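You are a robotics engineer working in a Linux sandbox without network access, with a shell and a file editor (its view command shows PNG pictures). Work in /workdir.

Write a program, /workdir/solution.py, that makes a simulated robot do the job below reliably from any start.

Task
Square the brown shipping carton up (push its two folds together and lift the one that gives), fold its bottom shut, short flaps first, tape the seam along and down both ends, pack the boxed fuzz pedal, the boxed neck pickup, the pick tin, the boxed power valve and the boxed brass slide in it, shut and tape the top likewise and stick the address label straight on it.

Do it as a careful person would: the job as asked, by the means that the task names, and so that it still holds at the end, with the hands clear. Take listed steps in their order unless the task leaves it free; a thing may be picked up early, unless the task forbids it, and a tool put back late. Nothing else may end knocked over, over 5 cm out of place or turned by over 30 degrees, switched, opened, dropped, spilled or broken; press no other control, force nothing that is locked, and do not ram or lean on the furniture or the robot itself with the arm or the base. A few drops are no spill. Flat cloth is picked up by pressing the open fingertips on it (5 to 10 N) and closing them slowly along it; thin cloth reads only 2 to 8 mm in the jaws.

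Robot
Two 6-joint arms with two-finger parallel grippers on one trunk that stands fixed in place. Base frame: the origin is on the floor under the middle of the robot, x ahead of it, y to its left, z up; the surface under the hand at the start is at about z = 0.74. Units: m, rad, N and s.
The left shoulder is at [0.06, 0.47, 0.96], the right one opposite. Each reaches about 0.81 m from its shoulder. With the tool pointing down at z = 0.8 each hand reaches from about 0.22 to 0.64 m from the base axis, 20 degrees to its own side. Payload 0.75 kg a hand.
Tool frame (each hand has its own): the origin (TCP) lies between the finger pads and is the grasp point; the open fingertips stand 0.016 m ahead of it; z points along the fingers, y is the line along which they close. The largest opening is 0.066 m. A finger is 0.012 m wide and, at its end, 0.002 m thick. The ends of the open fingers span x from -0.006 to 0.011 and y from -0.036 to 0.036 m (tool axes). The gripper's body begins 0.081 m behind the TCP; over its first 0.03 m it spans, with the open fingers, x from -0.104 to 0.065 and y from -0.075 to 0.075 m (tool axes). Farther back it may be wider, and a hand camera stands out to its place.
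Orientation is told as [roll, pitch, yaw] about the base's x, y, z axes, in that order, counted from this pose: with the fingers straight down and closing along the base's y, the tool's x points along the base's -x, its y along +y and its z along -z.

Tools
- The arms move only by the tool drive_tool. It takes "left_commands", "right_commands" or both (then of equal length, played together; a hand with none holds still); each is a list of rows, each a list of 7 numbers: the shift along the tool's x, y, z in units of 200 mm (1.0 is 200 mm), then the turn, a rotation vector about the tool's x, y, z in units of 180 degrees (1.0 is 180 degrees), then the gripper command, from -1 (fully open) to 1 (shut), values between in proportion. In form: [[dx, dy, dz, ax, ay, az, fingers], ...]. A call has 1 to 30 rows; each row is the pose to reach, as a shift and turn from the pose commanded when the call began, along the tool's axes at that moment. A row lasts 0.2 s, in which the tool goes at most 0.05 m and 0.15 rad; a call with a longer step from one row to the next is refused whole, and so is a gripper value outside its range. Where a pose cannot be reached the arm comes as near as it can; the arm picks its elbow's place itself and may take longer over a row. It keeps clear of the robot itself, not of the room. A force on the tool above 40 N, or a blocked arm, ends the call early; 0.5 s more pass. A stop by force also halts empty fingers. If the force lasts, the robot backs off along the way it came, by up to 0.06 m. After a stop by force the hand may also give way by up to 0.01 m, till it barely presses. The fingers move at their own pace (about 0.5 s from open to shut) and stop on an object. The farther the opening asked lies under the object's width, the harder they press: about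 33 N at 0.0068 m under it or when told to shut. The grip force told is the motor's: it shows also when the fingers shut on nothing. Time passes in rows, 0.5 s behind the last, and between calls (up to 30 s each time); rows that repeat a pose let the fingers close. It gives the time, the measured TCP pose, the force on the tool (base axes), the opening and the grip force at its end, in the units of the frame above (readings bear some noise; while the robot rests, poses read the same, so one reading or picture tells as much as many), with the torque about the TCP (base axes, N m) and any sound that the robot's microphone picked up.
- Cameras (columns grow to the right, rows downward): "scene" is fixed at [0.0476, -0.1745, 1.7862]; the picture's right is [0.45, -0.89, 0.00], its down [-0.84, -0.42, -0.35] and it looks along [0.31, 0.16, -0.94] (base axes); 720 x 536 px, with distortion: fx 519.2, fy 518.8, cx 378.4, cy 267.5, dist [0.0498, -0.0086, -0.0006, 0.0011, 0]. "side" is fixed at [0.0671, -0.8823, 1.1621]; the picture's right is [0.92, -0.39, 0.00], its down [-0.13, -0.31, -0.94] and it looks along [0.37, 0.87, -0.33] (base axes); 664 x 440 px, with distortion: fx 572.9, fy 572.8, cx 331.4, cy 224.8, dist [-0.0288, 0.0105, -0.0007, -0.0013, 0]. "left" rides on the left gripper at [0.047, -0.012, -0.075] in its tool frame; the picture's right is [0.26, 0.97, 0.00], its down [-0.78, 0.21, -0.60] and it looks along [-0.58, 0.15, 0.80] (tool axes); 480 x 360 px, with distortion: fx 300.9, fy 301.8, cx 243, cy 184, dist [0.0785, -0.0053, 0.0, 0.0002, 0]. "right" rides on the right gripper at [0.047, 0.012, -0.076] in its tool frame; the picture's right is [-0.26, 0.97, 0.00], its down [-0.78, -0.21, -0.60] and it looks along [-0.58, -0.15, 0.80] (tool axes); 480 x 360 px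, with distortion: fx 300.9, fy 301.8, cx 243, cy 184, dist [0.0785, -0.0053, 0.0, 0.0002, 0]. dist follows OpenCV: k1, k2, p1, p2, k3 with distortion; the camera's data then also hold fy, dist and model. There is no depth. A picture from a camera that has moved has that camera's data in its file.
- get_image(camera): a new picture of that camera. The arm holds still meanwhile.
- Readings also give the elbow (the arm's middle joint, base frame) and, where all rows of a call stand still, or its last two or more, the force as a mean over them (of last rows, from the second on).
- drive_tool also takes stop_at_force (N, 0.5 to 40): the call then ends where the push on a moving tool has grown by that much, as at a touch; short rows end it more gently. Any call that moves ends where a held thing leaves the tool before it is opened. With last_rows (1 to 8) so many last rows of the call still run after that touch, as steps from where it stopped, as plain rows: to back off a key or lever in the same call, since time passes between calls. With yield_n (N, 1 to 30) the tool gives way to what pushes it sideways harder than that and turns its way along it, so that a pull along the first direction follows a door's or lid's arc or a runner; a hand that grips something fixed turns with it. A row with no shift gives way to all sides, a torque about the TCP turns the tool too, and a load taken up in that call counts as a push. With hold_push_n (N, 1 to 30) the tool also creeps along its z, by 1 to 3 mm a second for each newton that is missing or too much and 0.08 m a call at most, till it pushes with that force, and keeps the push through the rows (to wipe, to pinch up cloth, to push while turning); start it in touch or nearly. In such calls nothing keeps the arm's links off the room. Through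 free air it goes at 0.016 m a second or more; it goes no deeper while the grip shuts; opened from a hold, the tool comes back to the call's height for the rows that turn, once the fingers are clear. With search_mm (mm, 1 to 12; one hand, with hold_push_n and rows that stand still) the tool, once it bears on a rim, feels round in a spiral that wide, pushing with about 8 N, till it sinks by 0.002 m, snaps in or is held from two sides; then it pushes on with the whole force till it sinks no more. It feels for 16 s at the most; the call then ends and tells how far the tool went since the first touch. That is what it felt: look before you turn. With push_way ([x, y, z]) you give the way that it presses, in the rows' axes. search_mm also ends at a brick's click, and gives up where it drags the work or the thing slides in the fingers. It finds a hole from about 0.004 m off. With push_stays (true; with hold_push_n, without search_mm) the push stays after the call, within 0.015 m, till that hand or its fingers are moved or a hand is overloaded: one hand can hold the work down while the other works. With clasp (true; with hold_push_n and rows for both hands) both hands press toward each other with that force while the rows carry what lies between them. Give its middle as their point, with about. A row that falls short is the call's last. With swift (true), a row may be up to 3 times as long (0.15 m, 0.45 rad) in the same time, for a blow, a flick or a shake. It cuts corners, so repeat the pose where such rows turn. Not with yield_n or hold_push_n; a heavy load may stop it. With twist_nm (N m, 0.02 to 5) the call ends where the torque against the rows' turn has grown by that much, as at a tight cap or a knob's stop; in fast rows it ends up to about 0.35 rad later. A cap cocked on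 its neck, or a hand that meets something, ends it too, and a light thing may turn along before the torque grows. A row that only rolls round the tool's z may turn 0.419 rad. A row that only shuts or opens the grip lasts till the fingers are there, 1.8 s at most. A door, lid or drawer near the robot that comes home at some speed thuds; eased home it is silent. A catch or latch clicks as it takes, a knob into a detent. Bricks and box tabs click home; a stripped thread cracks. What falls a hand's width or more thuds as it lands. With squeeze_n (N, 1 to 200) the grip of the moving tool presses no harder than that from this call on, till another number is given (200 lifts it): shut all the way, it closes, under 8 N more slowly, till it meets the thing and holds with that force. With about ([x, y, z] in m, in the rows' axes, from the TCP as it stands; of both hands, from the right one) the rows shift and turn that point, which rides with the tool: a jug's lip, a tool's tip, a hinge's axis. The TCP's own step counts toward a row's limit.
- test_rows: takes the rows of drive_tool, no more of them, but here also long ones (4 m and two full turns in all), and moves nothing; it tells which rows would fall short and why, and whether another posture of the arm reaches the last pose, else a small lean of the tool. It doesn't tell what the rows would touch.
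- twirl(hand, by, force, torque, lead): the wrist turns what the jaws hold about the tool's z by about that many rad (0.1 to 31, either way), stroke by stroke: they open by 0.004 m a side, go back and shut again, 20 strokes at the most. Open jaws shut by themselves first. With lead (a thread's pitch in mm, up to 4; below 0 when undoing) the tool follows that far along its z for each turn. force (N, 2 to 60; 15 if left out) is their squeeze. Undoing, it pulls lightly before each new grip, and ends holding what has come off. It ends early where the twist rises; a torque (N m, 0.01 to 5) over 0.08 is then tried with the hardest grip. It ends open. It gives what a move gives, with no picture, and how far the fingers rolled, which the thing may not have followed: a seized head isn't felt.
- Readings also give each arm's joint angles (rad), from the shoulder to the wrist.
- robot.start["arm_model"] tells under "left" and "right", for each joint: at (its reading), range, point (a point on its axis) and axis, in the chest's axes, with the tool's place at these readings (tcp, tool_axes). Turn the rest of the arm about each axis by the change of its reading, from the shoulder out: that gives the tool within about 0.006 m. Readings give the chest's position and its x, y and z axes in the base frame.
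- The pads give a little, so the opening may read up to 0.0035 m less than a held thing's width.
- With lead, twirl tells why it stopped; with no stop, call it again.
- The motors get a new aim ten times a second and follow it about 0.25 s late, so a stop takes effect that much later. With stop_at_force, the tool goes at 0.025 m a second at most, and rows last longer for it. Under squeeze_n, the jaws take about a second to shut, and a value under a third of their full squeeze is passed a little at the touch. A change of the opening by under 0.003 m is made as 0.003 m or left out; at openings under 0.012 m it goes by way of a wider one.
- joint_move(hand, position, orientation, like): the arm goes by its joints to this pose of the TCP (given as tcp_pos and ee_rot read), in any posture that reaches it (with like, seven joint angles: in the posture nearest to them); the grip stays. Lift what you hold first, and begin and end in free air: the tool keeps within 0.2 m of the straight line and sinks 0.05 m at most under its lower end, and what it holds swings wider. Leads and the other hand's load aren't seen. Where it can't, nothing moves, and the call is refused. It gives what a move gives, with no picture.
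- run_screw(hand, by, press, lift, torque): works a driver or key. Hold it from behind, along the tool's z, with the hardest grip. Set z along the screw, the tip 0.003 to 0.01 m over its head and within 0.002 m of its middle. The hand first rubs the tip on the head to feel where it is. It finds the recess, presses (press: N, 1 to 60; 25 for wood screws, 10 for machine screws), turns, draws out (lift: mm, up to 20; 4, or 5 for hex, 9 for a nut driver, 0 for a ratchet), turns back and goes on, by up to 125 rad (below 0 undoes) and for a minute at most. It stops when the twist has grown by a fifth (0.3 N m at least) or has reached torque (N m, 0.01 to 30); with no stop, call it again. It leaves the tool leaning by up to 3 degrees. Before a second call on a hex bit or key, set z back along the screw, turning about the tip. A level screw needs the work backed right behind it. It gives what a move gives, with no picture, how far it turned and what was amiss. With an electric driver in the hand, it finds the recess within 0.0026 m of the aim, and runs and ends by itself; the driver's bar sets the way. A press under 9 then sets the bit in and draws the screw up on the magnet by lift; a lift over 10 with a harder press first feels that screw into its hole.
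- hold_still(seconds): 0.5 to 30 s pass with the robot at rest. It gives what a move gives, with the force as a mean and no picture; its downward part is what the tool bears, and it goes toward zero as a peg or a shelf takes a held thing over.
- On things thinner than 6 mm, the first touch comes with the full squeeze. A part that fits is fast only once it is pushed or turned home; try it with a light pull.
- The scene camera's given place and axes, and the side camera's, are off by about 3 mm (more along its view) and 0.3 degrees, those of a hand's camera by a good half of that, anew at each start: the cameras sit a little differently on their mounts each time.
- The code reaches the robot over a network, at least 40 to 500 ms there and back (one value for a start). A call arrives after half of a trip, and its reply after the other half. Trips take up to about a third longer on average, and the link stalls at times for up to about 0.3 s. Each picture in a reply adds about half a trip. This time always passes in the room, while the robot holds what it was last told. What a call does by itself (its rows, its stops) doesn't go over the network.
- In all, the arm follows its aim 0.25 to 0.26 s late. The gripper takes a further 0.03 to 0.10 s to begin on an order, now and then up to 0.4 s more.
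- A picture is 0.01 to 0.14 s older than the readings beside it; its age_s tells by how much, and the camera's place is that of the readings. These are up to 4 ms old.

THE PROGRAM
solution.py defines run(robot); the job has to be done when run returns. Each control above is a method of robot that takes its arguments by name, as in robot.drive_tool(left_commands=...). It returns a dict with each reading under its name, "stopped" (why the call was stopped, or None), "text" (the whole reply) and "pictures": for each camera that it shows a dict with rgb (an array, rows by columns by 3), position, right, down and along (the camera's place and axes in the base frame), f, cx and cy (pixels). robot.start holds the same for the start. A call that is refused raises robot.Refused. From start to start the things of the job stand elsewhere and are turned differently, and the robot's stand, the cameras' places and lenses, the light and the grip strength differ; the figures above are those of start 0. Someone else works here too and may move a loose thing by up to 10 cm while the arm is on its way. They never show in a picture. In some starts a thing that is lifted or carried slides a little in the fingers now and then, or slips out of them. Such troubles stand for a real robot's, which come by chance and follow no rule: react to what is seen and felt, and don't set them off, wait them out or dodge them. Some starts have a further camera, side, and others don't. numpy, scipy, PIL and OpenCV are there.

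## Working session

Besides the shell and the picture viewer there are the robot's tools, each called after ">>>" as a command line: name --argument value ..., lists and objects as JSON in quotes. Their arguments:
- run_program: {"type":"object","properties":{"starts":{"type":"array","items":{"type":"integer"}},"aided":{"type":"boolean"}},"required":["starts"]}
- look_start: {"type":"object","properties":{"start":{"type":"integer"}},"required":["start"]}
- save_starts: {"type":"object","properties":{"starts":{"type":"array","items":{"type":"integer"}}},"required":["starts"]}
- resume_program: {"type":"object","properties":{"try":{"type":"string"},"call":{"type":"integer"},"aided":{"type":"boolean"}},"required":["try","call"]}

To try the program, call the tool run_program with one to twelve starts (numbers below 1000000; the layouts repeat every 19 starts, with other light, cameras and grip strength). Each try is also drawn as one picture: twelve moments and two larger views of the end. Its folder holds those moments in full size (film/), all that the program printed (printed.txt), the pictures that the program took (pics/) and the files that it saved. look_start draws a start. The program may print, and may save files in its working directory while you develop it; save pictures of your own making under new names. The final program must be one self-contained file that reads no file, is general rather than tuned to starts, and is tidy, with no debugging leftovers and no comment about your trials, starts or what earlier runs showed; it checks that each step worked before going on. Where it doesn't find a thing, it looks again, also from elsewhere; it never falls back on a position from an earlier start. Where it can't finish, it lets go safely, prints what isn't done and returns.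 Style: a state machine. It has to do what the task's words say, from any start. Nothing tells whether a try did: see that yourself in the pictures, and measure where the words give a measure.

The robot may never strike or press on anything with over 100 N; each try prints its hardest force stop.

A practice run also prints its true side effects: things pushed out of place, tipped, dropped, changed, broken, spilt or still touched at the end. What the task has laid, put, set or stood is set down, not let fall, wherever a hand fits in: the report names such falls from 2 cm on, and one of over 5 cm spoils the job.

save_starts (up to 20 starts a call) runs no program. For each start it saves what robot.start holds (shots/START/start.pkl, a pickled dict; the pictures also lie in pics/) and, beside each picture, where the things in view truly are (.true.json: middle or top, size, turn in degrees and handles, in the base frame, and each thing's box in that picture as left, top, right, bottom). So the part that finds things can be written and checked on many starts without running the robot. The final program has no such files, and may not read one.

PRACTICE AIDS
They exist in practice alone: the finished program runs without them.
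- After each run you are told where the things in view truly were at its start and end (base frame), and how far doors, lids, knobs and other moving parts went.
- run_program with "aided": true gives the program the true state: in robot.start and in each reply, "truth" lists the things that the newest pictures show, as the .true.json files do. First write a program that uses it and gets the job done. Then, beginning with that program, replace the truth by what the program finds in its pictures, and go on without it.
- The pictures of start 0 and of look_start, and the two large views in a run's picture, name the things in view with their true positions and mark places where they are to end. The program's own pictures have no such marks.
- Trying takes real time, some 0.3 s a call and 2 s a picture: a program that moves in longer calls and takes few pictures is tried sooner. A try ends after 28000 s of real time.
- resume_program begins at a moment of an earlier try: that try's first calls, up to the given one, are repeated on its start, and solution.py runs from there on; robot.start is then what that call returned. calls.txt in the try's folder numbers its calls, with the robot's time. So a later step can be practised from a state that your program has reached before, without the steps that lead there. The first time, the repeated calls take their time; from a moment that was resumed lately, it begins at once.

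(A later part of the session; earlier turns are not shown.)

>>> run_program --starts '[19,22,26,29,31,33,34,37]' --aided true

```text
start 19: the program ran to its end; ended at 1073 s after 692 calls; force stops 2, the hardest at 47 N; side effects: mo label is still touched; mo valve was dropped, not set down; boxed power valve was let fall 16 cm into its place; picture: runs/090_start19/film.png
truly, at the start (base frame, m): brown shipping carton middle [0.329, 0.079, 0.742], turned -97.0 degrees; boxed fuzz pedal middle [0.415, 0.357, 0.768], turned -88.0 degrees; brown shipping carton inside top [0.285, 0.085, 0.813], turned -97.0 degrees; boxed neck pickup middle [0.332, 0.362, 0.759], turned -93.0 degrees; pick tin middle [0.25, 0.372, 0.754], turned -85.0 degrees; boxed power valve middle [0.395, 0.259, 0.762], turned 1.0 degrees; boxed brass slide middle [0.265, 0.27, 0.759], turned -4.0 degrees; address label middle [0.262, -0.4, 0.815], turned -90.0 degrees; label feeder middle [0.3, -0.4, 0.777], turned -90.0 degrees; blue tour t-shirt middle [0.541, -0.537, 0.786], its own corners (two of the hem, then the upper outer ends) [[0.584, -0.438, 0.742], [0.565, -0.47, 0.741], [0.502, -0.44, 0.771], [0.515, -0.441, 0.744]], the middle of its top edge [0.52, -0.595, 0.819], 12% lying open; order tray middle [0.33, 0.322, 0.746], turned -90.0 degrees; patch plug middle [0.448, 0.466, 0.75], turned -90.0 degrees; patch plug middle [0.448, 0.506, 0.75], turned -90.0 degrees; red tape gun middle [0.328, -0.246, 0.769], turned 6.0 degrees; patch plug middle [0.448, 0.538, 0.75], turned -90.0 degrees; brown shipping carton left wall middle [0.333, 0.109, 0.748], turned to 2.0 degrees (shut 90.0, open 0.0)
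truly, at the end (base frame, m): brown shipping carton middle [0.41, 0.067, 0.792], turned -26.0 degrees; boxed power valve middle [0.333, 0.292, 0.762], turned -65.0 degrees; address label middle [0.362, -0.021, 0.882], turned -103.0 degrees; brown shipping carton back top flap middle [0.368, -0.032, 0.843], turned to 90.3 degrees (shut 90.0, open 0.0); brown shipping carton left top flap middle [0.322, 0.031, 0.839], turned to 89.9 degrees (shut 90.0, open 0.0); brown shipping carton back wall middle [0.352, -0.064, 0.792], turned to 92.2 degrees (shut 90.0, open 0.0); brown shipping carton front top flap middle [0.395, 0.035, 0.843], turned to 90.3 degrees (shut 90.0, open 0.0); brown shipping carton right top flap middle [0.44, -0.029, 0.839], turned to 89.9 degrees (shut 90.0, open 0.0); brown shipping carton left wall middle [0.289, 0.046, 0.792], turned to 87.8 degrees (shut 90.0, open 0.0); brown shipping carton back bottom flap middle [0.368, -0.032, 0.742], turned to 90.0 degrees (shut 90.0, open 0.0); brown shipping carton right wall middle [0.473, -0.044, 0.792], turned to 87.8 degrees (shut 90.0, open 0.0); red tape gun middle [0.331, -0.233, 0.769], turned 8.0 degrees; carton leaflet middle [0.7, 0.062, 0.873], turned -86.0 degrees; order tray middle [0.33, 0.322, 0.746], turned -90.0 degrees; label feeder middle [0.302, -0.397, 0.777], turned -91.0 degrees
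truly, parts that move: brown shipping carton left wall turns from 90 (shut) to 0 (open) degrees: 2 at the start, 2 to 135 on the way, 87.8 at the end; brown shipping carton left bottom flap turns from 90 (shut) to 0 (open) degrees: 0 at the start, 0 to 118.1 on the way, 89.7 at the end; brown shipping carton left top flap turns from 90 (shut) to 0 (open) degrees: 0 at the start, 0 to 101.1 on the way, 89.9 at the end; brown shipping carton back top flap turns from 90 (shut) to 0 (open) degrees: 0 at the start, -64.1 to 90.4 on the way, 90.3 at the end; brown shipping carton right top flap turns from 90 (shut) to 0 (open) degrees: -0 at the start, -0 to 101.6 on the way, 89.9 at the end; brown shipping carton front top flap turns from 90 (shut) to 0 (open) degrees: 0 at the start, -72.8 to 90.3 on the way, 90.3 at the end; brown shipping carton right wall turns from 90 (shut) to 0 (open) degrees: 2 at the start, 2 to 135 on the way, 87.8 at the end; brown shipping carton back wall turns from 90 (shut) to 0 (open) degrees: 178 at the start, 45 to 178 on the way, 92.2 at the end
TROUBLE the carton does not open [('square', 874)]
  @ 71  backW=178 leftW=2 rightW=2 | [0.329, 0.088, 0.742] -91.0 0
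TROUBLE stopped in row 2 (right hand): the force on the tool passed its limit at 42 N (the readings are from after the stop); the commanded pose is now the measured one [('label', 1254), ('line', 361)]
  @ 642  backB=90 backT=90 backW=92 frontT=90 leftB=90 leftT=90 leftW=88 rightT=90 | [0.41, 0.067, 0.792] -26.0 90
TROUBLE stopped in row 1 (right hand): the force on the tool passed its limit at 47 N (the readings are from after the stop); the commanded pose is now the measured one [('label', 1253), ('settle', 327)]
  @ 662  backB=90 backT=90 backW=92 frontT=90 leftT=90 leftW=88 rightT=90 | [0.41, 0.067, 0.792] -26.0 90
TROUBLE the right hand cannot reach along its way [('label', 1273), ('line', 359)]
  @ 692  backB=90 backT=90 backW=92 frontT=90 leftT=90 leftW=88 rightT=90 rightW=88 | [0.41, 0.067, 0.792] -26.0 90

start 22: the program ran to its end; ended at 944 s after 650 calls; force stops 4, the hardest at 47 N; side effects: mo label feed is still touched; picture: runs/090_start22/film.png
truly, at the start (base frame, m): brown shipping carton middle [0.372, 0.082, 0.742], turned -81.0 degrees; boxed fuzz pedal middle [0.515, 0.357, 0.768], turned -88.0 degrees; brown shipping carton inside top [0.328, 0.075, 0.813], turned -81.0 degrees; boxed neck pickup middle [0.432, 0.362, 0.759], turned -93.0 degrees; pick tin middle [0.35, 0.372, 0.754], turned -85.0 degrees; boxed power valve middle [0.495, 0.259, 0.762], turned 1.0 degrees; boxed brass slide middle [0.365, 0.27, 0.759], turned -4.0 degrees; address label middle [0.362, -0.4, 0.815], turned -90.0 degrees; brown shipping carton back bottom flap middle [0.307, -0.069, 0.751], turned to 0.0 degrees (shut 90.0, open 0.0); brown shipping carton front bottom flap middle [0.286, 0.069, 0.742], turned to 0.0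 degrees (shut 90.0, open 0.0); brown shipping carton left bottom flap middle [0.286, 0.1, 0.748], turned to 0.0 degrees (shut 90.0, open 0.0); brown shipping carton right bottom flap middle [0.315, -0.098, 0.744], turned to -0.0 degrees (shut 90.0, open 0.0); brown shipping carton back wall middle [0.392, -0.056, 0.751], turned to 178.0 degrees (shut 90.0, open 0.0); brown shipping carton left wall middle [0.367, 0.112, 0.748], turned to 2.0 degrees (shut 90.0, open 0.0); brown shipping carton right wall middle [0.397, -0.086, 0.744], turned to 2.0 degrees (shut 90.0, open 0.0); order tray middle [0.43, 0.322, 0.746], turned -90.0 degrees
truly, at the end (base frame, m): brown shipping carton middle [0.417, 0.066, 0.792], turned -26.0 degrees; pick tin middle [0.394, 0.285, 0.754], turned -84.0 degrees; address label middle [0.362, -0.4, 0.815], turned -90.0 degrees; label feeder middle [0.4, -0.4, 0.777], turned -90.0 degrees; red tape gun middle [0.446, -0.227, 0.769], turned 3.0 degrees; blue tour t-shirt middle [0.641, -0.537, 0.786], its own corners (two of the hem, then the upper outer ends) [[0.684, -0.438, 0.742], [0.665, -0.47, 0.741], [0.601, -0.44, 0.771], [0.615, -0.441, 0.744]], the middle of its top edge [0.62, -0.595, 0.819], 12% lying open; brown shipping carton front top flap middle [0.402, 0.033, 0.843], turned to 90.3 degrees (shut 90.0, open 0.0); brown shipping carton left top flap middle [0.328, 0.03, 0.839], turned to 89.9 degrees (shut 90.0, open 0.0); order tray middle [0.43, 0.322, 0.746], turned -90.0 degrees; brown shipping carton left wall middle [0.296, 0.045, 0.792], turned to 88.4 degrees (shut 90.0, open 0.0); brown shipping carton back wall middle [0.357, -0.065, 0.792], turned to 91.6 degrees (shut 90.0, open 0.0); brown shipping carton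 back top flap middle [0.373, -0.033, 0.843], turned to 90.3 degrees (shut 90.0, open 0.0); brown shipping carton right top flap middle [0.446, -0.03, 0.839], turned to 89.9 degrees (shut 90.0, open 0.0); brown shipping carton back bottom flap middle [0.373, -0.033, 0.742], turned to 90.0 degrees (shut 90.0, open 0.0); brown shipping carton right wall middle [0.479, -0.045, 0.792], turned to 88.4 degrees (shut 90.0, open 0.0)
truly, parts that move: brown shipping carton back bottom flap turns from 90 (shut) to 0 (open) degrees: 0 at the start, -0.4 to 90.3 on the way, 90 at the end; brown shipping carton front bottom flap turns from 90 (shut) to 0 (open) degrees: 0 at the start, -0.3 to 90.3 on the way, 90 at the end; brown shipping carton left bottom flap turns from 90 (shut) to 0 (open) degrees: 0 at the start, 0 to 113.4 on the way, 89.7 at the end; brown shipping carton right bottom flap turns from 90 (shut) to 0 (open) degrees: -0 at the start, -0 to 113.6 on the way, 89.7 at the end; brown shipping carton back wall turns from 90 (shut) to 0 (open) degrees: 178 at the start, 45 to 178 on the way, 91.6 at the end; brown shipping carton left wall turns from 90 (shut) to 0 (open) degrees: 2 at the start, 2 to 100.5 on the way, 88.4 at the end; brown shipping carton right wall turns from 90 (shut) to 0 (open) degrees: 2 at the start, 2 to 135 on the way, 88.4 at the end; brown shipping carton left top flap turns from 90 (shut) to 0 (open) degrees: 0 at the start, 0 to 97.8 on the way, 89.9 at the end
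TROUBLE stopped in row 1 (right hand): the force on the tool passed its limit at 42 N (the readings are from after the stop); the commanded pose is now the measured one [('label', 1253), ('settle', 327)]
  @ 587  backB=90 backT=90 backW=92 frontT=90 leftT=90 leftW=88 rightT=90 rightW=88 | [0.417, 0.066, 0.792] -26.0 90
TROUBLE stopped in row 1 (right hand): the force on the tool passed its limit at 40 N (the readings are from after the stop); the commanded pose is now the measured one [('label', 1253), ('settle', 327)]
  @ 608  backB=90 backT=90 backW=92 frontT=90 leftT=90 leftW=88 rightT=90 rightW=88 | [0.417, 0.066, 0.792] -26.0 90
TROUBLE stopped in row 1 (right hand): the force on the tool passed its limit at 43 N (the readings are from after the stop); the commanded pose is now the measured one [('label', 1253), ('settle', 327)]
  @ 629  backB=90 backT=90 backW=92 frontT=90 leftT=90 leftW=88 rightT=90 rightW=88 | [0.417, 0.066, 0.792] -26.0 90
TROUBLE stopped in row 1 (right hand): the force on the tool passed its limit at 47 N (the readings are from after the stop); the commanded pose is now the measured one [('label', 1253), ('settle', 327)]
  @ 650  backB=90 backT=90 backW=92 frontT=90 leftT=90 leftW=88 rightT=90 rightW=88 | [0.417, 0.066, 0.792] -26.0 90

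start 26: the program ran to its end; ended at 1135 s after 790 calls; force stops 0; side effects: none; picture: runs/090_start26/film.png
truly, at the start (base frame, m): brown shipping carton middle [0.429, 0.022, 0.742], turned -90.0 degrees; boxed fuzz pedal middle [0.515, 0.307, 0.768], turned -88.0 degrees; brown shipping carton inside top [0.384, 0.022, 0.813], turned -90.0 degrees; boxed neck pickup middle [0.432, 0.312, 0.759], turned -93.0 degrees; pick tin middle [0.35, 0.322, 0.754], turned -85.0 degrees; boxed power valve middle [0.495, 0.209, 0.762], turned 1.0 degrees; boxed brass slide middle [0.365, 0.22, 0.759], turned -4.0 degrees; address label middle [0.362, -0.45, 0.815], turned -90.0 degrees; order tray middle [0.43, 0.272, 0.746], turned -90.0 degrees; brown shipping carton back bottom flap middle [0.344, -0.118, 0.751], turned to 0.0 degrees (shut 90.0, open 0.0); patch plug middle [0.548, 0.416, 0.75], turned -90.0 degrees; brown shipping carton front bottom flap middle [0.343, 0.022, 0.742], turned to 0.0 degrees (shut 90.0, open 0.0); brown shipping carton left bottom flap middle [0.346, 0.052, 0.748], turned to 0.0 degrees (shut 90.0, open 0.0); patch plug middle [0.548, 0.456, 0.75], turned -90.0 degrees; brown shipping carton back wall middle [0.43, -0.118, 0.751], turned to 178.0 degrees (shut 90.0, open 0.0); patch plug middle [0.548, 0.488, 0.75], turned -90.0 degrees
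truly, at the end (base frame, m): brown shipping carton middle [0.414, 0.065, 0.792], turned -27.0 degrees; boxed fuzz pedal middle [0.378, 0.041, 0.77], turned -27.0 degrees; pick tin middle [0.448, -0.019, 0.757], turned -26.0 degrees; boxed power valve middle [0.358, -0.019, 0.794], turned -27.0 degrees; boxed brass slide middle [0.426, -0.055, 0.762], turned 154.0 degrees; address label middle [0.365, -0.029, 0.845], turned -119.0 degrees; brown shipping carton back top flap middle [0.366, -0.032, 0.843], turned to 90.4 degrees (shut 90.0, open 0.0); brown shipping carton front top flap middle [0.397, 0.034, 0.843], turned to 90.2 degrees (shut 90.0, open 0.0); brown shipping carton left top flap middle [0.323, 0.031, 0.839], turned to 90.0 degrees (shut 90.0, open 0.0); red tape gun middle [0.436, -0.278, 0.769], turned 5.0 degrees; order tray middle [0.409, 0.27, 0.746], turned -91.0 degrees; brown shipping carton right top flap middle [0.441, -0.029, 0.839], turned to 90.0 degrees (shut 90.0, open 0.0); brown shipping carton back wall middle [0.35, -0.063, 0.792], turned to 90.6 degrees (shut 90.0, open 0.0); brown shipping carton left wall middle [0.291, 0.047, 0.792], turned to 89.4 degrees (shut 90.0, open 0.0); label feeder middle [0.4, -0.45, 0.777], turned -90.0 degrees; brown shipping carton right wall middle [0.473, -0.045, 0.792], turned to 89.4 degrees (shut 90.0, open 0.0)
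truly, parts that move: brown shipping carton back bottom flap turns from 90 (shut) to 0 (open) degrees: 0 at the start, -1.4 to 90.3 on the way, 90 at the end; brown shipping carton front bottom flap turns from 90 (shut) to 0 (open) degrees: 0 at the start, -1.5 to 90.4 on the way, 90 at the end; brown shipping carton left bottom flap turns from 90 (shut) to 0 (open) degrees: 0 at the start, 0 to 113.4 on the way, 89.7 at the end; brown shipping carton back wall turns from 90 (shut) to 0 (open) degrees: 178 at the start, 45 to 178 on the way, 90.6 at the end; brown shipping carton right bottom flap turns from 90 (shut) to 0 (open) degrees: -0 at the start, -0 to 113.4 on the way, 89.7 at the end; brown shipping carton right wall turns from 90 (shut) to 0 (open) degrees: 2 at the start, 2 to 135 on the way, 89.4 at the end; brown shipping carton right top flap turns from 90 (shut) to 0 (open) degrees: -0 at the start, -0 to 99.2 on the way, 90 at the end; brown shipping carton back top flap turns from 90 (shut) to 0 (open) degrees: 0 at the start, -67.3 to 90.5 on the way, 90.4 at the end
TROUBLE left hand out of reach, approached as far as the arm can [('inspect', 766), ('watch', 743)]
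  @ 395  rightW=89 | [0.402, 0.048, 0.792] -89.0 90
TROUBLE left hand out of reach, approached as far as the arm can [('inspect', 766), ('watch', 743)]
  @ 404  backW=91 frontT=1 rightB=90 rightW=89 | [0.402, 0.048, 0.792] -89.0 90
TROUBLE stopped in row 3 (left hand): the held thing left the tool; the commanded pose is now the measured one [('pack', 1218), ('line', 361)]
  @ 475  leftW=89 | [0.391, 0.035, 0.792] -93.0 90

start 29: the program ran to its end; ended at 982 s after 693 calls; force stops 0; side effects: mo label is still touched; picture: runs/090_start29/film.png
truly, at the start (base frame, m): brown shipping carton middle [0.418, 0.097, 0.742], turned -91.0 degrees; boxed fuzz pedal middle [0.515, 0.407, 0.768], turned -88.0 degrees; brown shipping carton inside top [0.374, 0.097, 0.813], turned -91.0 degrees; boxed neck pickup middle [0.432, 0.412, 0.759], turned -93.0 degrees; pick tin middle [0.35, 0.422, 0.754], turned -85.0 degrees; boxed power valve middle [0.495, 0.309, 0.762], turned 1.0 degrees; boxed brass slide middle [0.365, 0.32, 0.759], turned -4.0 degrees; address label middle [0.362, -0.35, 0.815], turned -90.0 degrees; brown shipping carton back bottom flap middle [0.331, -0.042, 0.751], turned to 0.0 degrees (shut 90.0, open 0.0); brown shipping carton back wall middle [0.417, -0.043, 0.751], turned to 178.0 degrees (shut 90.0, open 0.0); brown shipping carton right bottom flap middle [0.334, -0.072, 0.744], turned to -0.0 degrees (shut 90.0, open 0.0); brown shipping carton right wall middle [0.417, -0.073, 0.744], turned to 2.0 degrees (shut 90.0, open 0.0); order tray middle [0.43, 0.372, 0.746], turned -90.0 degrees; brown shipping carton front bottom flap middle [0.332, 0.098, 0.742], turned to 0.0 degrees (shut 90.0, open 0.0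); brown shipping carton back top flap middle [0.503, -0.044, 0.751], turned to 0.0 degrees (shut 90.0, open 0.0); brown shipping carton left bottom flap middle [0.336, 0.128, 0.748], turned to 0.0 degrees (shut 90.0, open 0.0)
truly, at the end (base frame, m): brown shipping carton middle [0.419, 0.06, 0.792], turned -28.0 degrees; address label middle [0.378, -0.041, 0.88], turned -116.0 degrees; brown shipping carton back top flap middle [0.373, -0.038, 0.843], turned to 90.3 degrees (shut 90.0, open 0.0); brown shipping carton left top flap middle [0.33, 0.028, 0.839], turned to 89.9 degrees (shut 90.0, open 0.0); brown shipping carton back wall middle [0.356, -0.069, 0.792], turned to 92.5 degrees (shut 90.0, open 0.0); brown shipping carton front top flap middle [0.402, 0.028, 0.843], turned to 90.3 degrees (shut 90.0, open 0.0); brown shipping carton right top flap middle [0.445, -0.037, 0.839], turned to 90.0 degrees (shut 90.0, open 0.0); brown shipping carton left wall middle [0.297, 0.043, 0.792], turned to 87.5 degrees (shut 90.0, open 0.0); brown shipping carton back bottom flap middle [0.373, -0.038, 0.742], turned to 90.0 degrees (shut 90.0, open 0.0); brown shipping carton right wall middle [0.477, -0.053, 0.792], turned to 87.5 degrees (shut 90.0, open 0.0); red tape gun middle [0.443, -0.196, 0.769], turned -2.0 degrees; label feeder middle [0.4, -0.35, 0.777], turned -90.0 degrees; carton leaflet middle [0.764, 0.051, 0.873], turned -87.0 degrees; order tray middle [0.43, 0.372, 0.746], turned -90.0 degrees
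truly, parts that move: brown shipping carton back bottom flap turns from 90 (shut) to 0 (open) degrees: 0 at the start, -0.4 to 90.3 on the way, 90 at the end; brown shipping carton back wall turns from 90 (shut) to 0 (open) degrees: 178 at the start, 45 to 178 on the way, 92.5 at the end; brown shipping carton right bottom flap turns from 90 (shut) to 0 (open) degrees: -0 at the start, -0 to 115.3 on the way, 89.7 at the end; brown shipping carton right wall turns from 90 (shut) to 0 (open) degrees: 2 at the start, 2 to 135 on the way, 87.5 at the end; brown shipping carton front bottom flap turns from 90 (shut) to 0 (open) degrees: 0 at the start, 0 to 90.3 on the way, 90 at the end; brown shipping carton back top flap turns from 90 (shut) to 0 (open) degrees: 0 at the start, -64.2 to 90.4 on the way, 90.3 at the end; brown shipping carton left bottom flap turns from 90 (shut) to 0 (open) degrees: 0 at the start, 0 to 118.5 on the way, 89.7 at the end; brown shipping carton left wall turns from 90 (shut) to 0 (open) degrees: 2 at the start, 2 to 102.9 on the way, 87.5 at the end
TROUBLE the tape gun's handle is not in the grip [('tape', 1101), ('take_gun', 1065)]
  @ 177  backB=90 backW=93 frontB=90 leftB=90 leftW=87 rightB=90 | [0.35, -0.07, 0.861] -25.0 90
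TROUBLE left hand out of reach, approached as far as the arm can [('inspect', 766), ('watch', 743)]
  @ 319  rightW=87 | [0.382, 0.003, 0.742] -90.0 0
TROUBLE the tin is not in the grip [('pack', 1216)]
  @ 442  leftT=1 leftW=87 | [0.421, 0.054, 0.792] -95.0 90
TROUBLE the right hand cannot reach along its way [('label', 1273), ('line', 359)]
  @ 693  backB=90 backT=90 backW=92 frontT=90 leftT=90 leftW=88 rightT=90 rightW=88 | [0.419, 0.06, 0.792] -28.0 90

start 31: the program ran to its end; ended at 985 s after 547 calls; force stops 1, the hardest at 40 N; side effects: mo carton back top is still touched; picture: runs/090_start31/film.png
truly, at the start (base frame, m): brown shipping carton middle [0.311, 0.008, 0.742], turned -75.0 degrees; boxed fuzz pedal middle [0.415, 0.307, 0.768], turned -88.0 degrees; brown shipping carton inside top [0.268, -0.003, 0.813], turned -75.0 degrees; boxed neck pickup middle [0.332, 0.312, 0.759], turned -93.0 degrees; pick tin middle [0.25, 0.322, 0.754], turned -85.0 degrees; boxed power valve middle [0.395, 0.209, 0.762], turned 1.0 degrees; boxed brass slide middle [0.265, 0.22, 0.759], turned -4.0 degrees; address label middle [0.262, -0.45, 0.815], turned -90.0 degrees; patch plug middle [0.448, 0.416, 0.75], turned -90.0 degrees; patch plug middle [0.448, 0.456, 0.75], turned -90.0 degrees; patch lead middle [0.547, 0.436, 0.747]; brown shipping carton back wall middle [0.348, -0.127, 0.751], turned to 178.0 degrees (shut 90.0, open 0.0); order tray middle [0.33, 0.272, 0.746], turned -90.0 degrees; patch plug middle [0.448, 0.488, 0.75], turned -90.0 degrees; brown shipping carton back top flap middle [0.431, -0.105, 0.751], turned to 0.0 degrees (shut 90.0, open 0.0); brown shipping carton left wall middle [0.304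, 0.037, 0.748], turned to 2.0 degrees (shut 90.0, open 0.0)
truly, at the end (base frame, m): brown shipping carton middle [0.417, 0.045, 0.792], turned -97.0 degrees; boxed fuzz pedal middle [0.372, 0.071, 0.771], turned -92.0 degrees; brown shipping carton inside top [0.346, 0.054, 0.748], turned -97.0 degrees; boxed neck pickup middle [0.312, 0.097, 0.762], turned -97.0 degrees; pick tin middle [0.37, 0.076, 0.805], turned -97.0 degrees; boxed power valve middle [0.312, 0.09, 0.795], turned -99.0 degrees; boxed brass slide middle [0.309, 0.002, 0.762], turned 85.0 degrees; address label middle [0.262, -0.45, 0.815], turned -90.0 degrees; brown shipping carton right top flap middle [0.336, -0.014, 0.84], turned to 88.0 degrees (shut 90.0, open 0.0); brown shipping carton back top flap middle [0.3, 0.055, 0.868], turned to 46.4 degrees (shut 90.0, open 0.0); brown shipping carton left top flap middle [0.355, 0.117, 0.842], turned to 84.7 degrees (shut 90.0, open 0.0); brown shipping carton right wall middle [0.333, -0.05, 0.792], turned to 88.1 degrees (shut 90.0, open 0.0); brown shipping carton back wall middle [0.274, 0.058, 0.792], turned to 91.9 degrees (shut 90.0, open 0.0); brown shipping carton left wall middle [0.358, 0.152, 0.792], turned to 88.1 degrees (shut 90.0, open 0.0); brown shipping carton front top flap middle [0.44, 0.042, 0.87], turned to -40.1 degrees (shut 90.0, open 0.0); brown shipping carton right bottom flap middle [0.336, -0.014, 0.745], turned to 89.7 degrees (shut 90.0, open 0.0)
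truly, parts that move: brown shipping carton back wall turns from 90 (shut) to 0 (open) degrees: 178 at the start, 45 to 178 on the way, 91.9 at the end; brown shipping carton back top flap turns from 90 (shut) to 0 (open) degrees: 0 at the start, -76.3 to 46.8 on the way, 46.4 at the end; brown shipping carton left wall turns from 90 (shut) to 0 (open) degrees: 2 at the start, 2 to 135 on the way, 88.1 at the end; brown shipping carton back bottom flap turns from 90 (shut) to 0 (open) degrees: 0 at the start, 0 to 90.3 on the way, 90 at the end; brown shipping carton right bottom flap turns from 90 (shut) to 0 (open) degrees: -0 at the start, -0 to 125 on the way, 89.7 at the end; brown shipping carton right top flap turns from 90 (shut) to 0 (open) degrees: -0 at the start, -0 to 108.6 on the way, 88 at the end; brown shipping carton right wall turns from 90 (shut) to 0 (open) degrees: 2 at the start, 2 to 135 on the way, 88.1 at the end; brown shipping carton left top flap turns from 90 (shut) to 0 (open) degrees: 0 at the start, 0 to 107.5 on the way, 84.7 at the end
TROUBLE right hand out of reach, approached as far as the arm can [('inspect', 766), ('watch', 743)]
  @ 293   | [0.373, -0.001, 0.742] -90.0 0
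TROUBLE right hand out of reach, approached as far as the arm can [('inspect', 766), ('watch', 743)]
  @ 302  backB=90 backT=1 backW=92 leftB=90 leftW=88 | [0.373, -0.001, 0.742] -90.0 0
TROUBLE right hand out of reach, approached as far as the arm can [('set_upright', 934), ('tip_over', 904)]
  @ 313   | [0.373, -0.001, 0.742] -90.0 0
TROUBLE stopped in row 5 (right hand): the force on the tool passed its limit at 40 N (the readings are from after the stop); the commanded pose is now the measured one [('fold_short', 1005), ('move', 968)]
  @ 547  backB=90 backT=46 backW=92 frontT=-40 leftT=85 leftW=88 rightB=90 rightT=88 rightW=88 | [0.417, 0.045, 0.792] -97.0 90

start 33: the program ran to its end; ended at 677 s after 475 calls; force stops 0; side effects: none; picture: runs/090_start33/film.png
truly, at the start (base frame, m): brown shipping carton middle [0.378, 0.071, 0.742], turned -67.0 degrees; boxed fuzz pedal middle [0.515, 0.357, 0.768], turned -88.0 degrees; brown shipping carton inside top [0.337, 0.053, 0.813], turned -67.0 degrees; boxed neck pickup middle [0.432, 0.362, 0.759], turned -93.0 degrees; pick tin middle [0.35, 0.372, 0.754], turned -85.0 degrees; boxed power valve middle [0.495, 0.259, 0.762], turned 1.0 degrees; boxed brass slide middle [0.365, 0.27, 0.759], turned -4.0 degrees; address label middle [0.362, -0.4, 0.815], turned -90.0 degrees; brown shipping carton front bottom flap middle [0.299, 0.037, 0.742], turned to 0.0 degrees (shut 90.0, open 0.0); brown shipping carton left bottom flap middle [0.29, 0.066, 0.748], turned to 0.0 degrees (shut 90.0, open 0.0); brown shipping carton back bottom flap middle [0.354, -0.092, 0.751], turned to 0.0 degrees (shut 90.0, open 0.0); brown shipping carton left wall middle [0.366, 0.098, 0.748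], turned to 2.0 degrees (shut 90.0, open 0.0); brown shipping carton back wall middle [0.433, -0.058, 0.751], turned to 178.0 degrees (shut 90.0, open 0.0); brown shipping carton left top flap middle [0.442, 0.131, 0.748], turned to 0.0 degrees (shut 90.0, open 0.0); brown shipping carton front top flap middle [0.457, 0.105, 0.742], turned to 0.0 degrees (shut 90.0, open 0.0); brown shipping carton back top flap middle [0.513, -0.023, 0.751], turned to 0.0 degrees (shut 90.0, open 0.0)
truly, at the end (base frame, m): brown shipping carton middle [0.39, 0.055, 0.792], turned -100.0 degrees; boxed fuzz pedal middle [0.499, 0.358, 0.768], turned -87.0 degrees; brown shipping carton inside top [0.32, 0.067, 0.748], turned -100.0 degrees; boxed neck pickup middle [0.293, 0.106, 0.762], turned -101.0 degrees; pick tin middle [0.35, 0.372, 0.754], turned -85.0 degrees; boxed power valve middle [0.292, 0.1, 0.795], turned -100.0 degrees; boxed brass slide middle [0.279, 0.023, 0.762], turned 81.0 degrees; address label middle [0.362, -0.4, 0.815], turned -90.0 degrees; brown shipping carton left top flap middle [0.336, 0.164, 0.875], turned to 0.0 degrees (shut 90.0, open 0.0); brown shipping carton right top flap middle [0.302, -0.037, 0.875], turned to -0.0 degrees (shut 90.0, open 0.0); brown shipping carton back top flap middle [0.232, 0.076, 0.875], turned to -25.9 degrees (shut 90.0, open 0.0); brown shipping carton left wall middle [0.336, 0.164, 0.792], turned to 87.4 degrees (shut 90.0, open 0.0); brown shipping carton right wall middle [0.302, -0.037, 0.792], turned to 87.4 degrees (shut 90.0, open 0.0); brown shipping carton front top flap middle [0.41, 0.051, 0.873], turned to -33.3 degrees (shut 90.0, open 0.0); order tray middle [0.43, 0.322, 0.746], turned -90.0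 degrees; red tape gun middle [0.448, -0.243, 0.769], turned 10.0 degrees
truly, parts that move: brown shipping carton front bottom flap turns from 90 (shut) to 0 (open) degrees: 0 at the start, 0 to 90.3 on the way, 90.1 at the end; brown shipping carton left bottom flap turns from 90 (shut) to 0 (open) degrees: 0 at the start, 0 to 114.1 on the way, 89.8 at the end; brown shipping carton back bottom flap turns from 90 (shut) to 0 (open) degrees: 0 at the start, -0.5 to 90.3 on the way, 90.1 at the end; brown shipping carton left wall turns from 90 (shut) to 0 (open) degrees: 2 at the start, 2 to 135 on the way, 87.4 at the end; brown shipping carton back wall turns from 90 (shut) to 0 (open) degrees: 178 at the start, 45 to 178 on the way, 92.6 at the end; brown shipping carton left top flap turns from 90 (shut) to 0 (open) degrees: 0 at the start, 0 to 0 on the way, 0 at the end; brown shipping carton front top flap turns from 90 (shut) to 0 (open) degrees: 0 at the start, -72.2 to 2.1 on the way, -33.3 at the end; brown shipping carton back top flap turns from 90 (shut) to 0 (open) degrees: 0 at the start, -72.7 to 0.2 on the way, -25.9 at the end
TOO OFTEN true_up

start 34: the program ran to its end; ended at 1198 s after 767 calls; force stops 2, the hardest at 47 N; side effects: none; picture: runs/090_start34/film.png
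truly, at the start (base frame, m): brown shipping carton middle [0.269, 0.015, 0.742], turned -62.0 degrees; boxed fuzz pedal middle [0.415, 0.307, 0.768], turned -88.0 degrees; brown shipping carton inside top [0.23, -0.005, 0.813], turned -62.0 degrees; boxed neck pickup middle [0.332, 0.312, 0.759], turned -93.0 degrees; pick tin middle [0.25, 0.322, 0.754], turned -85.0 degrees; boxed power valve middle [0.395, 0.209, 0.762], turned 1.0 degrees; boxed brass slide middle [0.265, 0.22, 0.759], turned -4.0 degrees; address label middle [0.262, -0.45, 0.815], turned -90.0 degrees; brown shipping carton left wall middle [0.255, 0.042, 0.748], turned to 2.0 degrees (shut 90.0, open 0.0); brown shipping carton back wall middle [0.335, -0.108, 0.751], turned to 178.0 degrees (shut 90.0, open 0.0); brown shipping carton left top flap middle [0.328, 0.081, 0.748], turned to 0.0 degrees (shut 90.0, open 0.0); brown shipping carton left bottom flap middle [0.182, 0.004, 0.748], turned to 0.0 degrees (shut 90.0, open 0.0); brown shipping carton front top flap middle [0.346, 0.056, 0.742], turned to 0.0 degrees (shut 90.0, open 0.0); brown shipping carton front bottom flap middle [0.193, -0.025, 0.742], turned to 0.0 degrees (shut 90.0, open 0.0); order tray middle [0.33, 0.272, 0.746], turned -90.0 degrees; brown shipping carton back top flap middle [0.411, -0.068, 0.751], turned to 0.0 degrees (shut 90.0, open 0.0)
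truly, at the end (base frame, m): brown shipping carton middle [0.413, 0.065, 0.792], turned -27.0 degrees; pick tin middle [0.38, 0.025, 0.804], turned -24.0 degrees; boxed power valve middle [0.337, -0.019, 0.795], turned -25.0 degrees; address label middle [0.367, -0.03, 0.845], turned -119.0 degrees; red tape gun middle [0.369, -0.271, 0.769], turned 2.0 degrees; brown shipping carton back top flap middle [0.37, -0.033, 0.843], turned to 90.2 degrees (shut 90.0, open 0.0); brown shipping carton front top flap middle [0.397, 0.034, 0.843], turned to 90.2 degrees (shut 90.0, open 0.0); brown shipping carton left top flap middle [0.325, 0.032, 0.839], turned to 89.9 degrees (shut 90.0, open 0.0); order tray middle [0.33, 0.272, 0.746], turned -90.0 degrees; brown shipping carton right top flap middle [0.441, -0.032, 0.839], turned to 89.9 degrees (shut 90.0, open 0.0); brown shipping carton back wall middle [0.353, -0.065, 0.792], turned to 92.7 degrees (shut 90.0, open 0.0); label feeder middle [0.3, -0.45, 0.777], turned -90.0 degrees; brown shipping carton left wall middle [0.293, 0.047, 0.792], turned to 87.3 degrees (shut 90.0, open 0.0); patch plug middle [0.448, 0.416, 0.75], turned -90.0 degrees; brown shipping carton right wall middle [0.474, -0.047, 0.792], turned to 87.3 degrees (shut 90.0, open 0.0); patch plug middle [0.448, 0.456, 0.75], turned -90.0 degrees
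truly, parts that move: brown shipping carton left wall turns from 90 (shut) to 0 (open) degrees: 2 at the start, 2 to 135 on the way, 87.3 at the end; brown shipping carton back wall turns from 90 (shut) to 0 (open) degrees: 178 at the start, 45 to 178 on the way, 92.7 at the end; brown shipping carton left top flap turns from 90 (shut) to 0 (open) degrees: 0 at the start, 0 to 93.4 on the way, 89.9 at the end; brown shipping carton left bottom flap turns from 90 (shut) to 0 (open) degrees: 0 at the start, 0 to 112.1 on the way, 89.7 at the end; brown shipping carton front top flap turns from 90 (shut) to 0 (open) degrees: 0 at the start, -69.6 to 90.3 on the way, 90.2 at the end; brown shipping carton front bottom flap turns from 90 (shut) to 0 (open) degrees: 0 at the start, 0 to 90.3 on the way, 90 at the end; brown shipping carton back top flap turns from 90 (shut) to 0 (open) degrees: 0 at the start, -63.9 to 90.4 on the way, 90.2 at the end; brown shipping carton back bottom flap turns from 90 (shut) to 0 (open) degrees: 0 at the start, -0.2 to 90.4 on the way, 90 at the end
TROUBLE the tape does not take [('tape', 1164), ('lay', 1142)]
  @ 240  backB=90 backT=-1 backW=93 frontB=90 leftB=90 leftW=87 rightB=90 | [0.346, -0.066, 0.861] -24.0 90
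TROUBLE stopped in row 3 (left hand): the force on the tool passed its limit at 47 N (the readings are from after the stop); the commanded pose is now the measured one [('pack', 1212), ('line', 361)]
  @ 474  backB=90 backW=93 frontB=90 frontT=-33 leftB=90 leftT=8 leftW=87 | [0.401, 0.036, 0.792] -96.0 88
TROUBLE stopped in row 3 (left hand): the force on the tool passed its limit at 45 N (the readings are from after the stop); the commanded pose is now the measured one [('pack', 1212), ('line', 361)]
  @ 493  backB=90 backW=93 frontB=90 frontT=-33 leftB=90 leftT=9 leftW=87 | [0.403, 0.036, 0.792] -96.0 87

start 37: the program ran to its end; ended at 657 s after 420 calls; force stops 4, the hardest at 47 N; side effects: none; picture: runs/090_start37/film.png
truly, at the start (base frame, m): brown shipping carton middle [0.41, 0.18, 0.742], turned -90.0 degrees; boxed fuzz pedal middle [0.515, 0.457, 0.768], turned -88.0 degrees; brown shipping carton inside top [0.365, 0.18, 0.813], turned -90.0 degrees; boxed neck pickup middle [0.432, 0.462, 0.759], turned -93.0 degrees; pick tin middle [0.35, 0.472, 0.754], turned -85.0 degrees; boxed power valve middle [0.495, 0.359, 0.762], turned 1.0 degrees; boxed brass slide middle [0.365, 0.37, 0.759], turned -4.0 degrees; address label middle [0.362, -0.3, 0.815], turned -90.0 degrees; brown shipping carton back bottom flap middle [0.324, 0.04, 0.751], turned to 0.0 degrees (shut 90.0, open 0.0); brown shipping carton back wall middle [0.41, 0.04, 0.751], turned to 178.0 degrees (shut 90.0, open 0.0); brown shipping carton front bottom flap middle [0.324, 0.18, 0.742], turned to 0.0 degrees (shut 90.0, open 0.0); brown shipping carton left bottom flap middle [0.328, 0.21, 0.748], turned to 0.0 degrees (shut 90.0, open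 0.0); brown shipping carton left wall middle [0.41, 0.21, 0.748], turned to 2.0 degrees (shut 90.0, open 0.0); brown shipping carton back top flap middle [0.496, 0.04, 0.751], turned to 0.0 degrees (shut 90.0, open 0.0); order tray middle [0.43, 0.422, 0.746], turned -90.0 degrees; red tape gun middle [0.44, -0.155, 0.769], turned 5.0 degrees
truly, at the end (base frame, m): brown shipping carton middle [0.415, 0.051, 0.792], turned -94.0 degrees; boxed fuzz pedal middle [0.522, 0.457, 0.768], turned -89.0 degrees; brown shipping carton inside top [0.343, 0.057, 0.748], turned -94.0 degrees; boxed neck pickup middle [0.322, 0.089, 0.762], turned 86.0 degrees; pick tin middle [0.353, 0.472, 0.754], turned -85.0 degrees; boxed power valve middle [0.498, 0.359, 0.762], turned 1.0 degrees; boxed brass slide middle [0.317, -0.008, 0.762], turned 88.0 degrees; order tray middle [0.433, 0.422, 0.746], turned -90.0 degrees; patch plug middle [0.548, 0.566, 0.75], turned -90.0 degrees; patch plug middle [0.548, 0.606, 0.75], turned -90.0 degrees; patch lead middle [0.647, 0.586, 0.747]; patch plug middle [0.548, 0.638, 0.75], turned -90.0 degrees; patch lead tray middle [0.613, 0.658, 0.745], turned -90.0 degrees; patch plug middle [0.548, 0.678, 0.75], turned -90.0 degrees; patch lead middle [0.648, 0.658, 0.747]; patch plug middle [0.548, 0.71, 0.75], turned -90.0 degrees
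truly, parts that move: brown shipping carton back bottom flap turns from 90 (shut) to 0 (open) degrees: 0 at the start, -1.3 to 90.3 on the way, 90.2 at the end; brown shipping carton back wall turns from 90 (shut) to 0 (open) degrees: 178 at the start, 45 to 178 on the way, 92.7 at the end; brown shipping carton front bottom flap turns from 90 (shut) to 0 (open) degrees: 0 at the start, 0 to 90.4 on the way, 90.2 at the end; brown shipping carton left bottom flap turns from 90 (shut) to 0 (open) degrees: 0 at the start, 0 to 118.4 on the way, 89.9 at the end; brown shipping carton left wall turns from 90 (shut) to 0 (open) degrees: 2 at the start, 2 to 103.1 on the way, 87.3 at the end; brown shipping carton back top flap turns from 90 (shut) to 0 (open) degrees: 0 at the start, -59.3 to 0.5 on the way, -27.8 at the end; brown shipping carton left top flap turns from 90 (shut) to 0 (open) degrees: 0 at the start, 0 to 1.8 on the way, 1.5 at the end; brown shipping carton front top flap turns from 90 (shut) to 0 (open) degrees: 0 at the start, -73.7 to 2 on the way, -35.4 at the end
TROUBLE stopped in row 3 (left hand): the force on the tool passed its limit at 47 N (the readings are from after the stop); the commanded pose is now the measured one [('pack', 1214), ('fingers', 401)]
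  @ 323  rightT=1 | [0.416, 0.055, 0.792] -93.0 90
TROUBLE stopped in row 1 (left hand): the force on the tool passed its limit at 43 N (the readings are from after the stop); the commanded pose is now the measured one [('pack', 1213), ('settle', 327)]
  @ 343  rightT=1 | [0.416, 0.055, 0.792] -93.0 90
TROUBLE stopped in row 1 (left hand): the force on the tool passed its limit at 41 N (the readings are from after the stop); the commanded pose is now the measured one [('pack', 1213), ('settle', 327)]
  @ 400   | [0.415, 0.051, 0.792] -94.0 90
TROUBLE stopped in row 1 (left hand): the force on the tool passed its limit at 44 N (the readings are from after the stop); the commanded pose is now the measured one [('pack', 1213), ('settle', 327)]
  @ 420   | [0.415, 0.051, 0.792] -94.0 90
```

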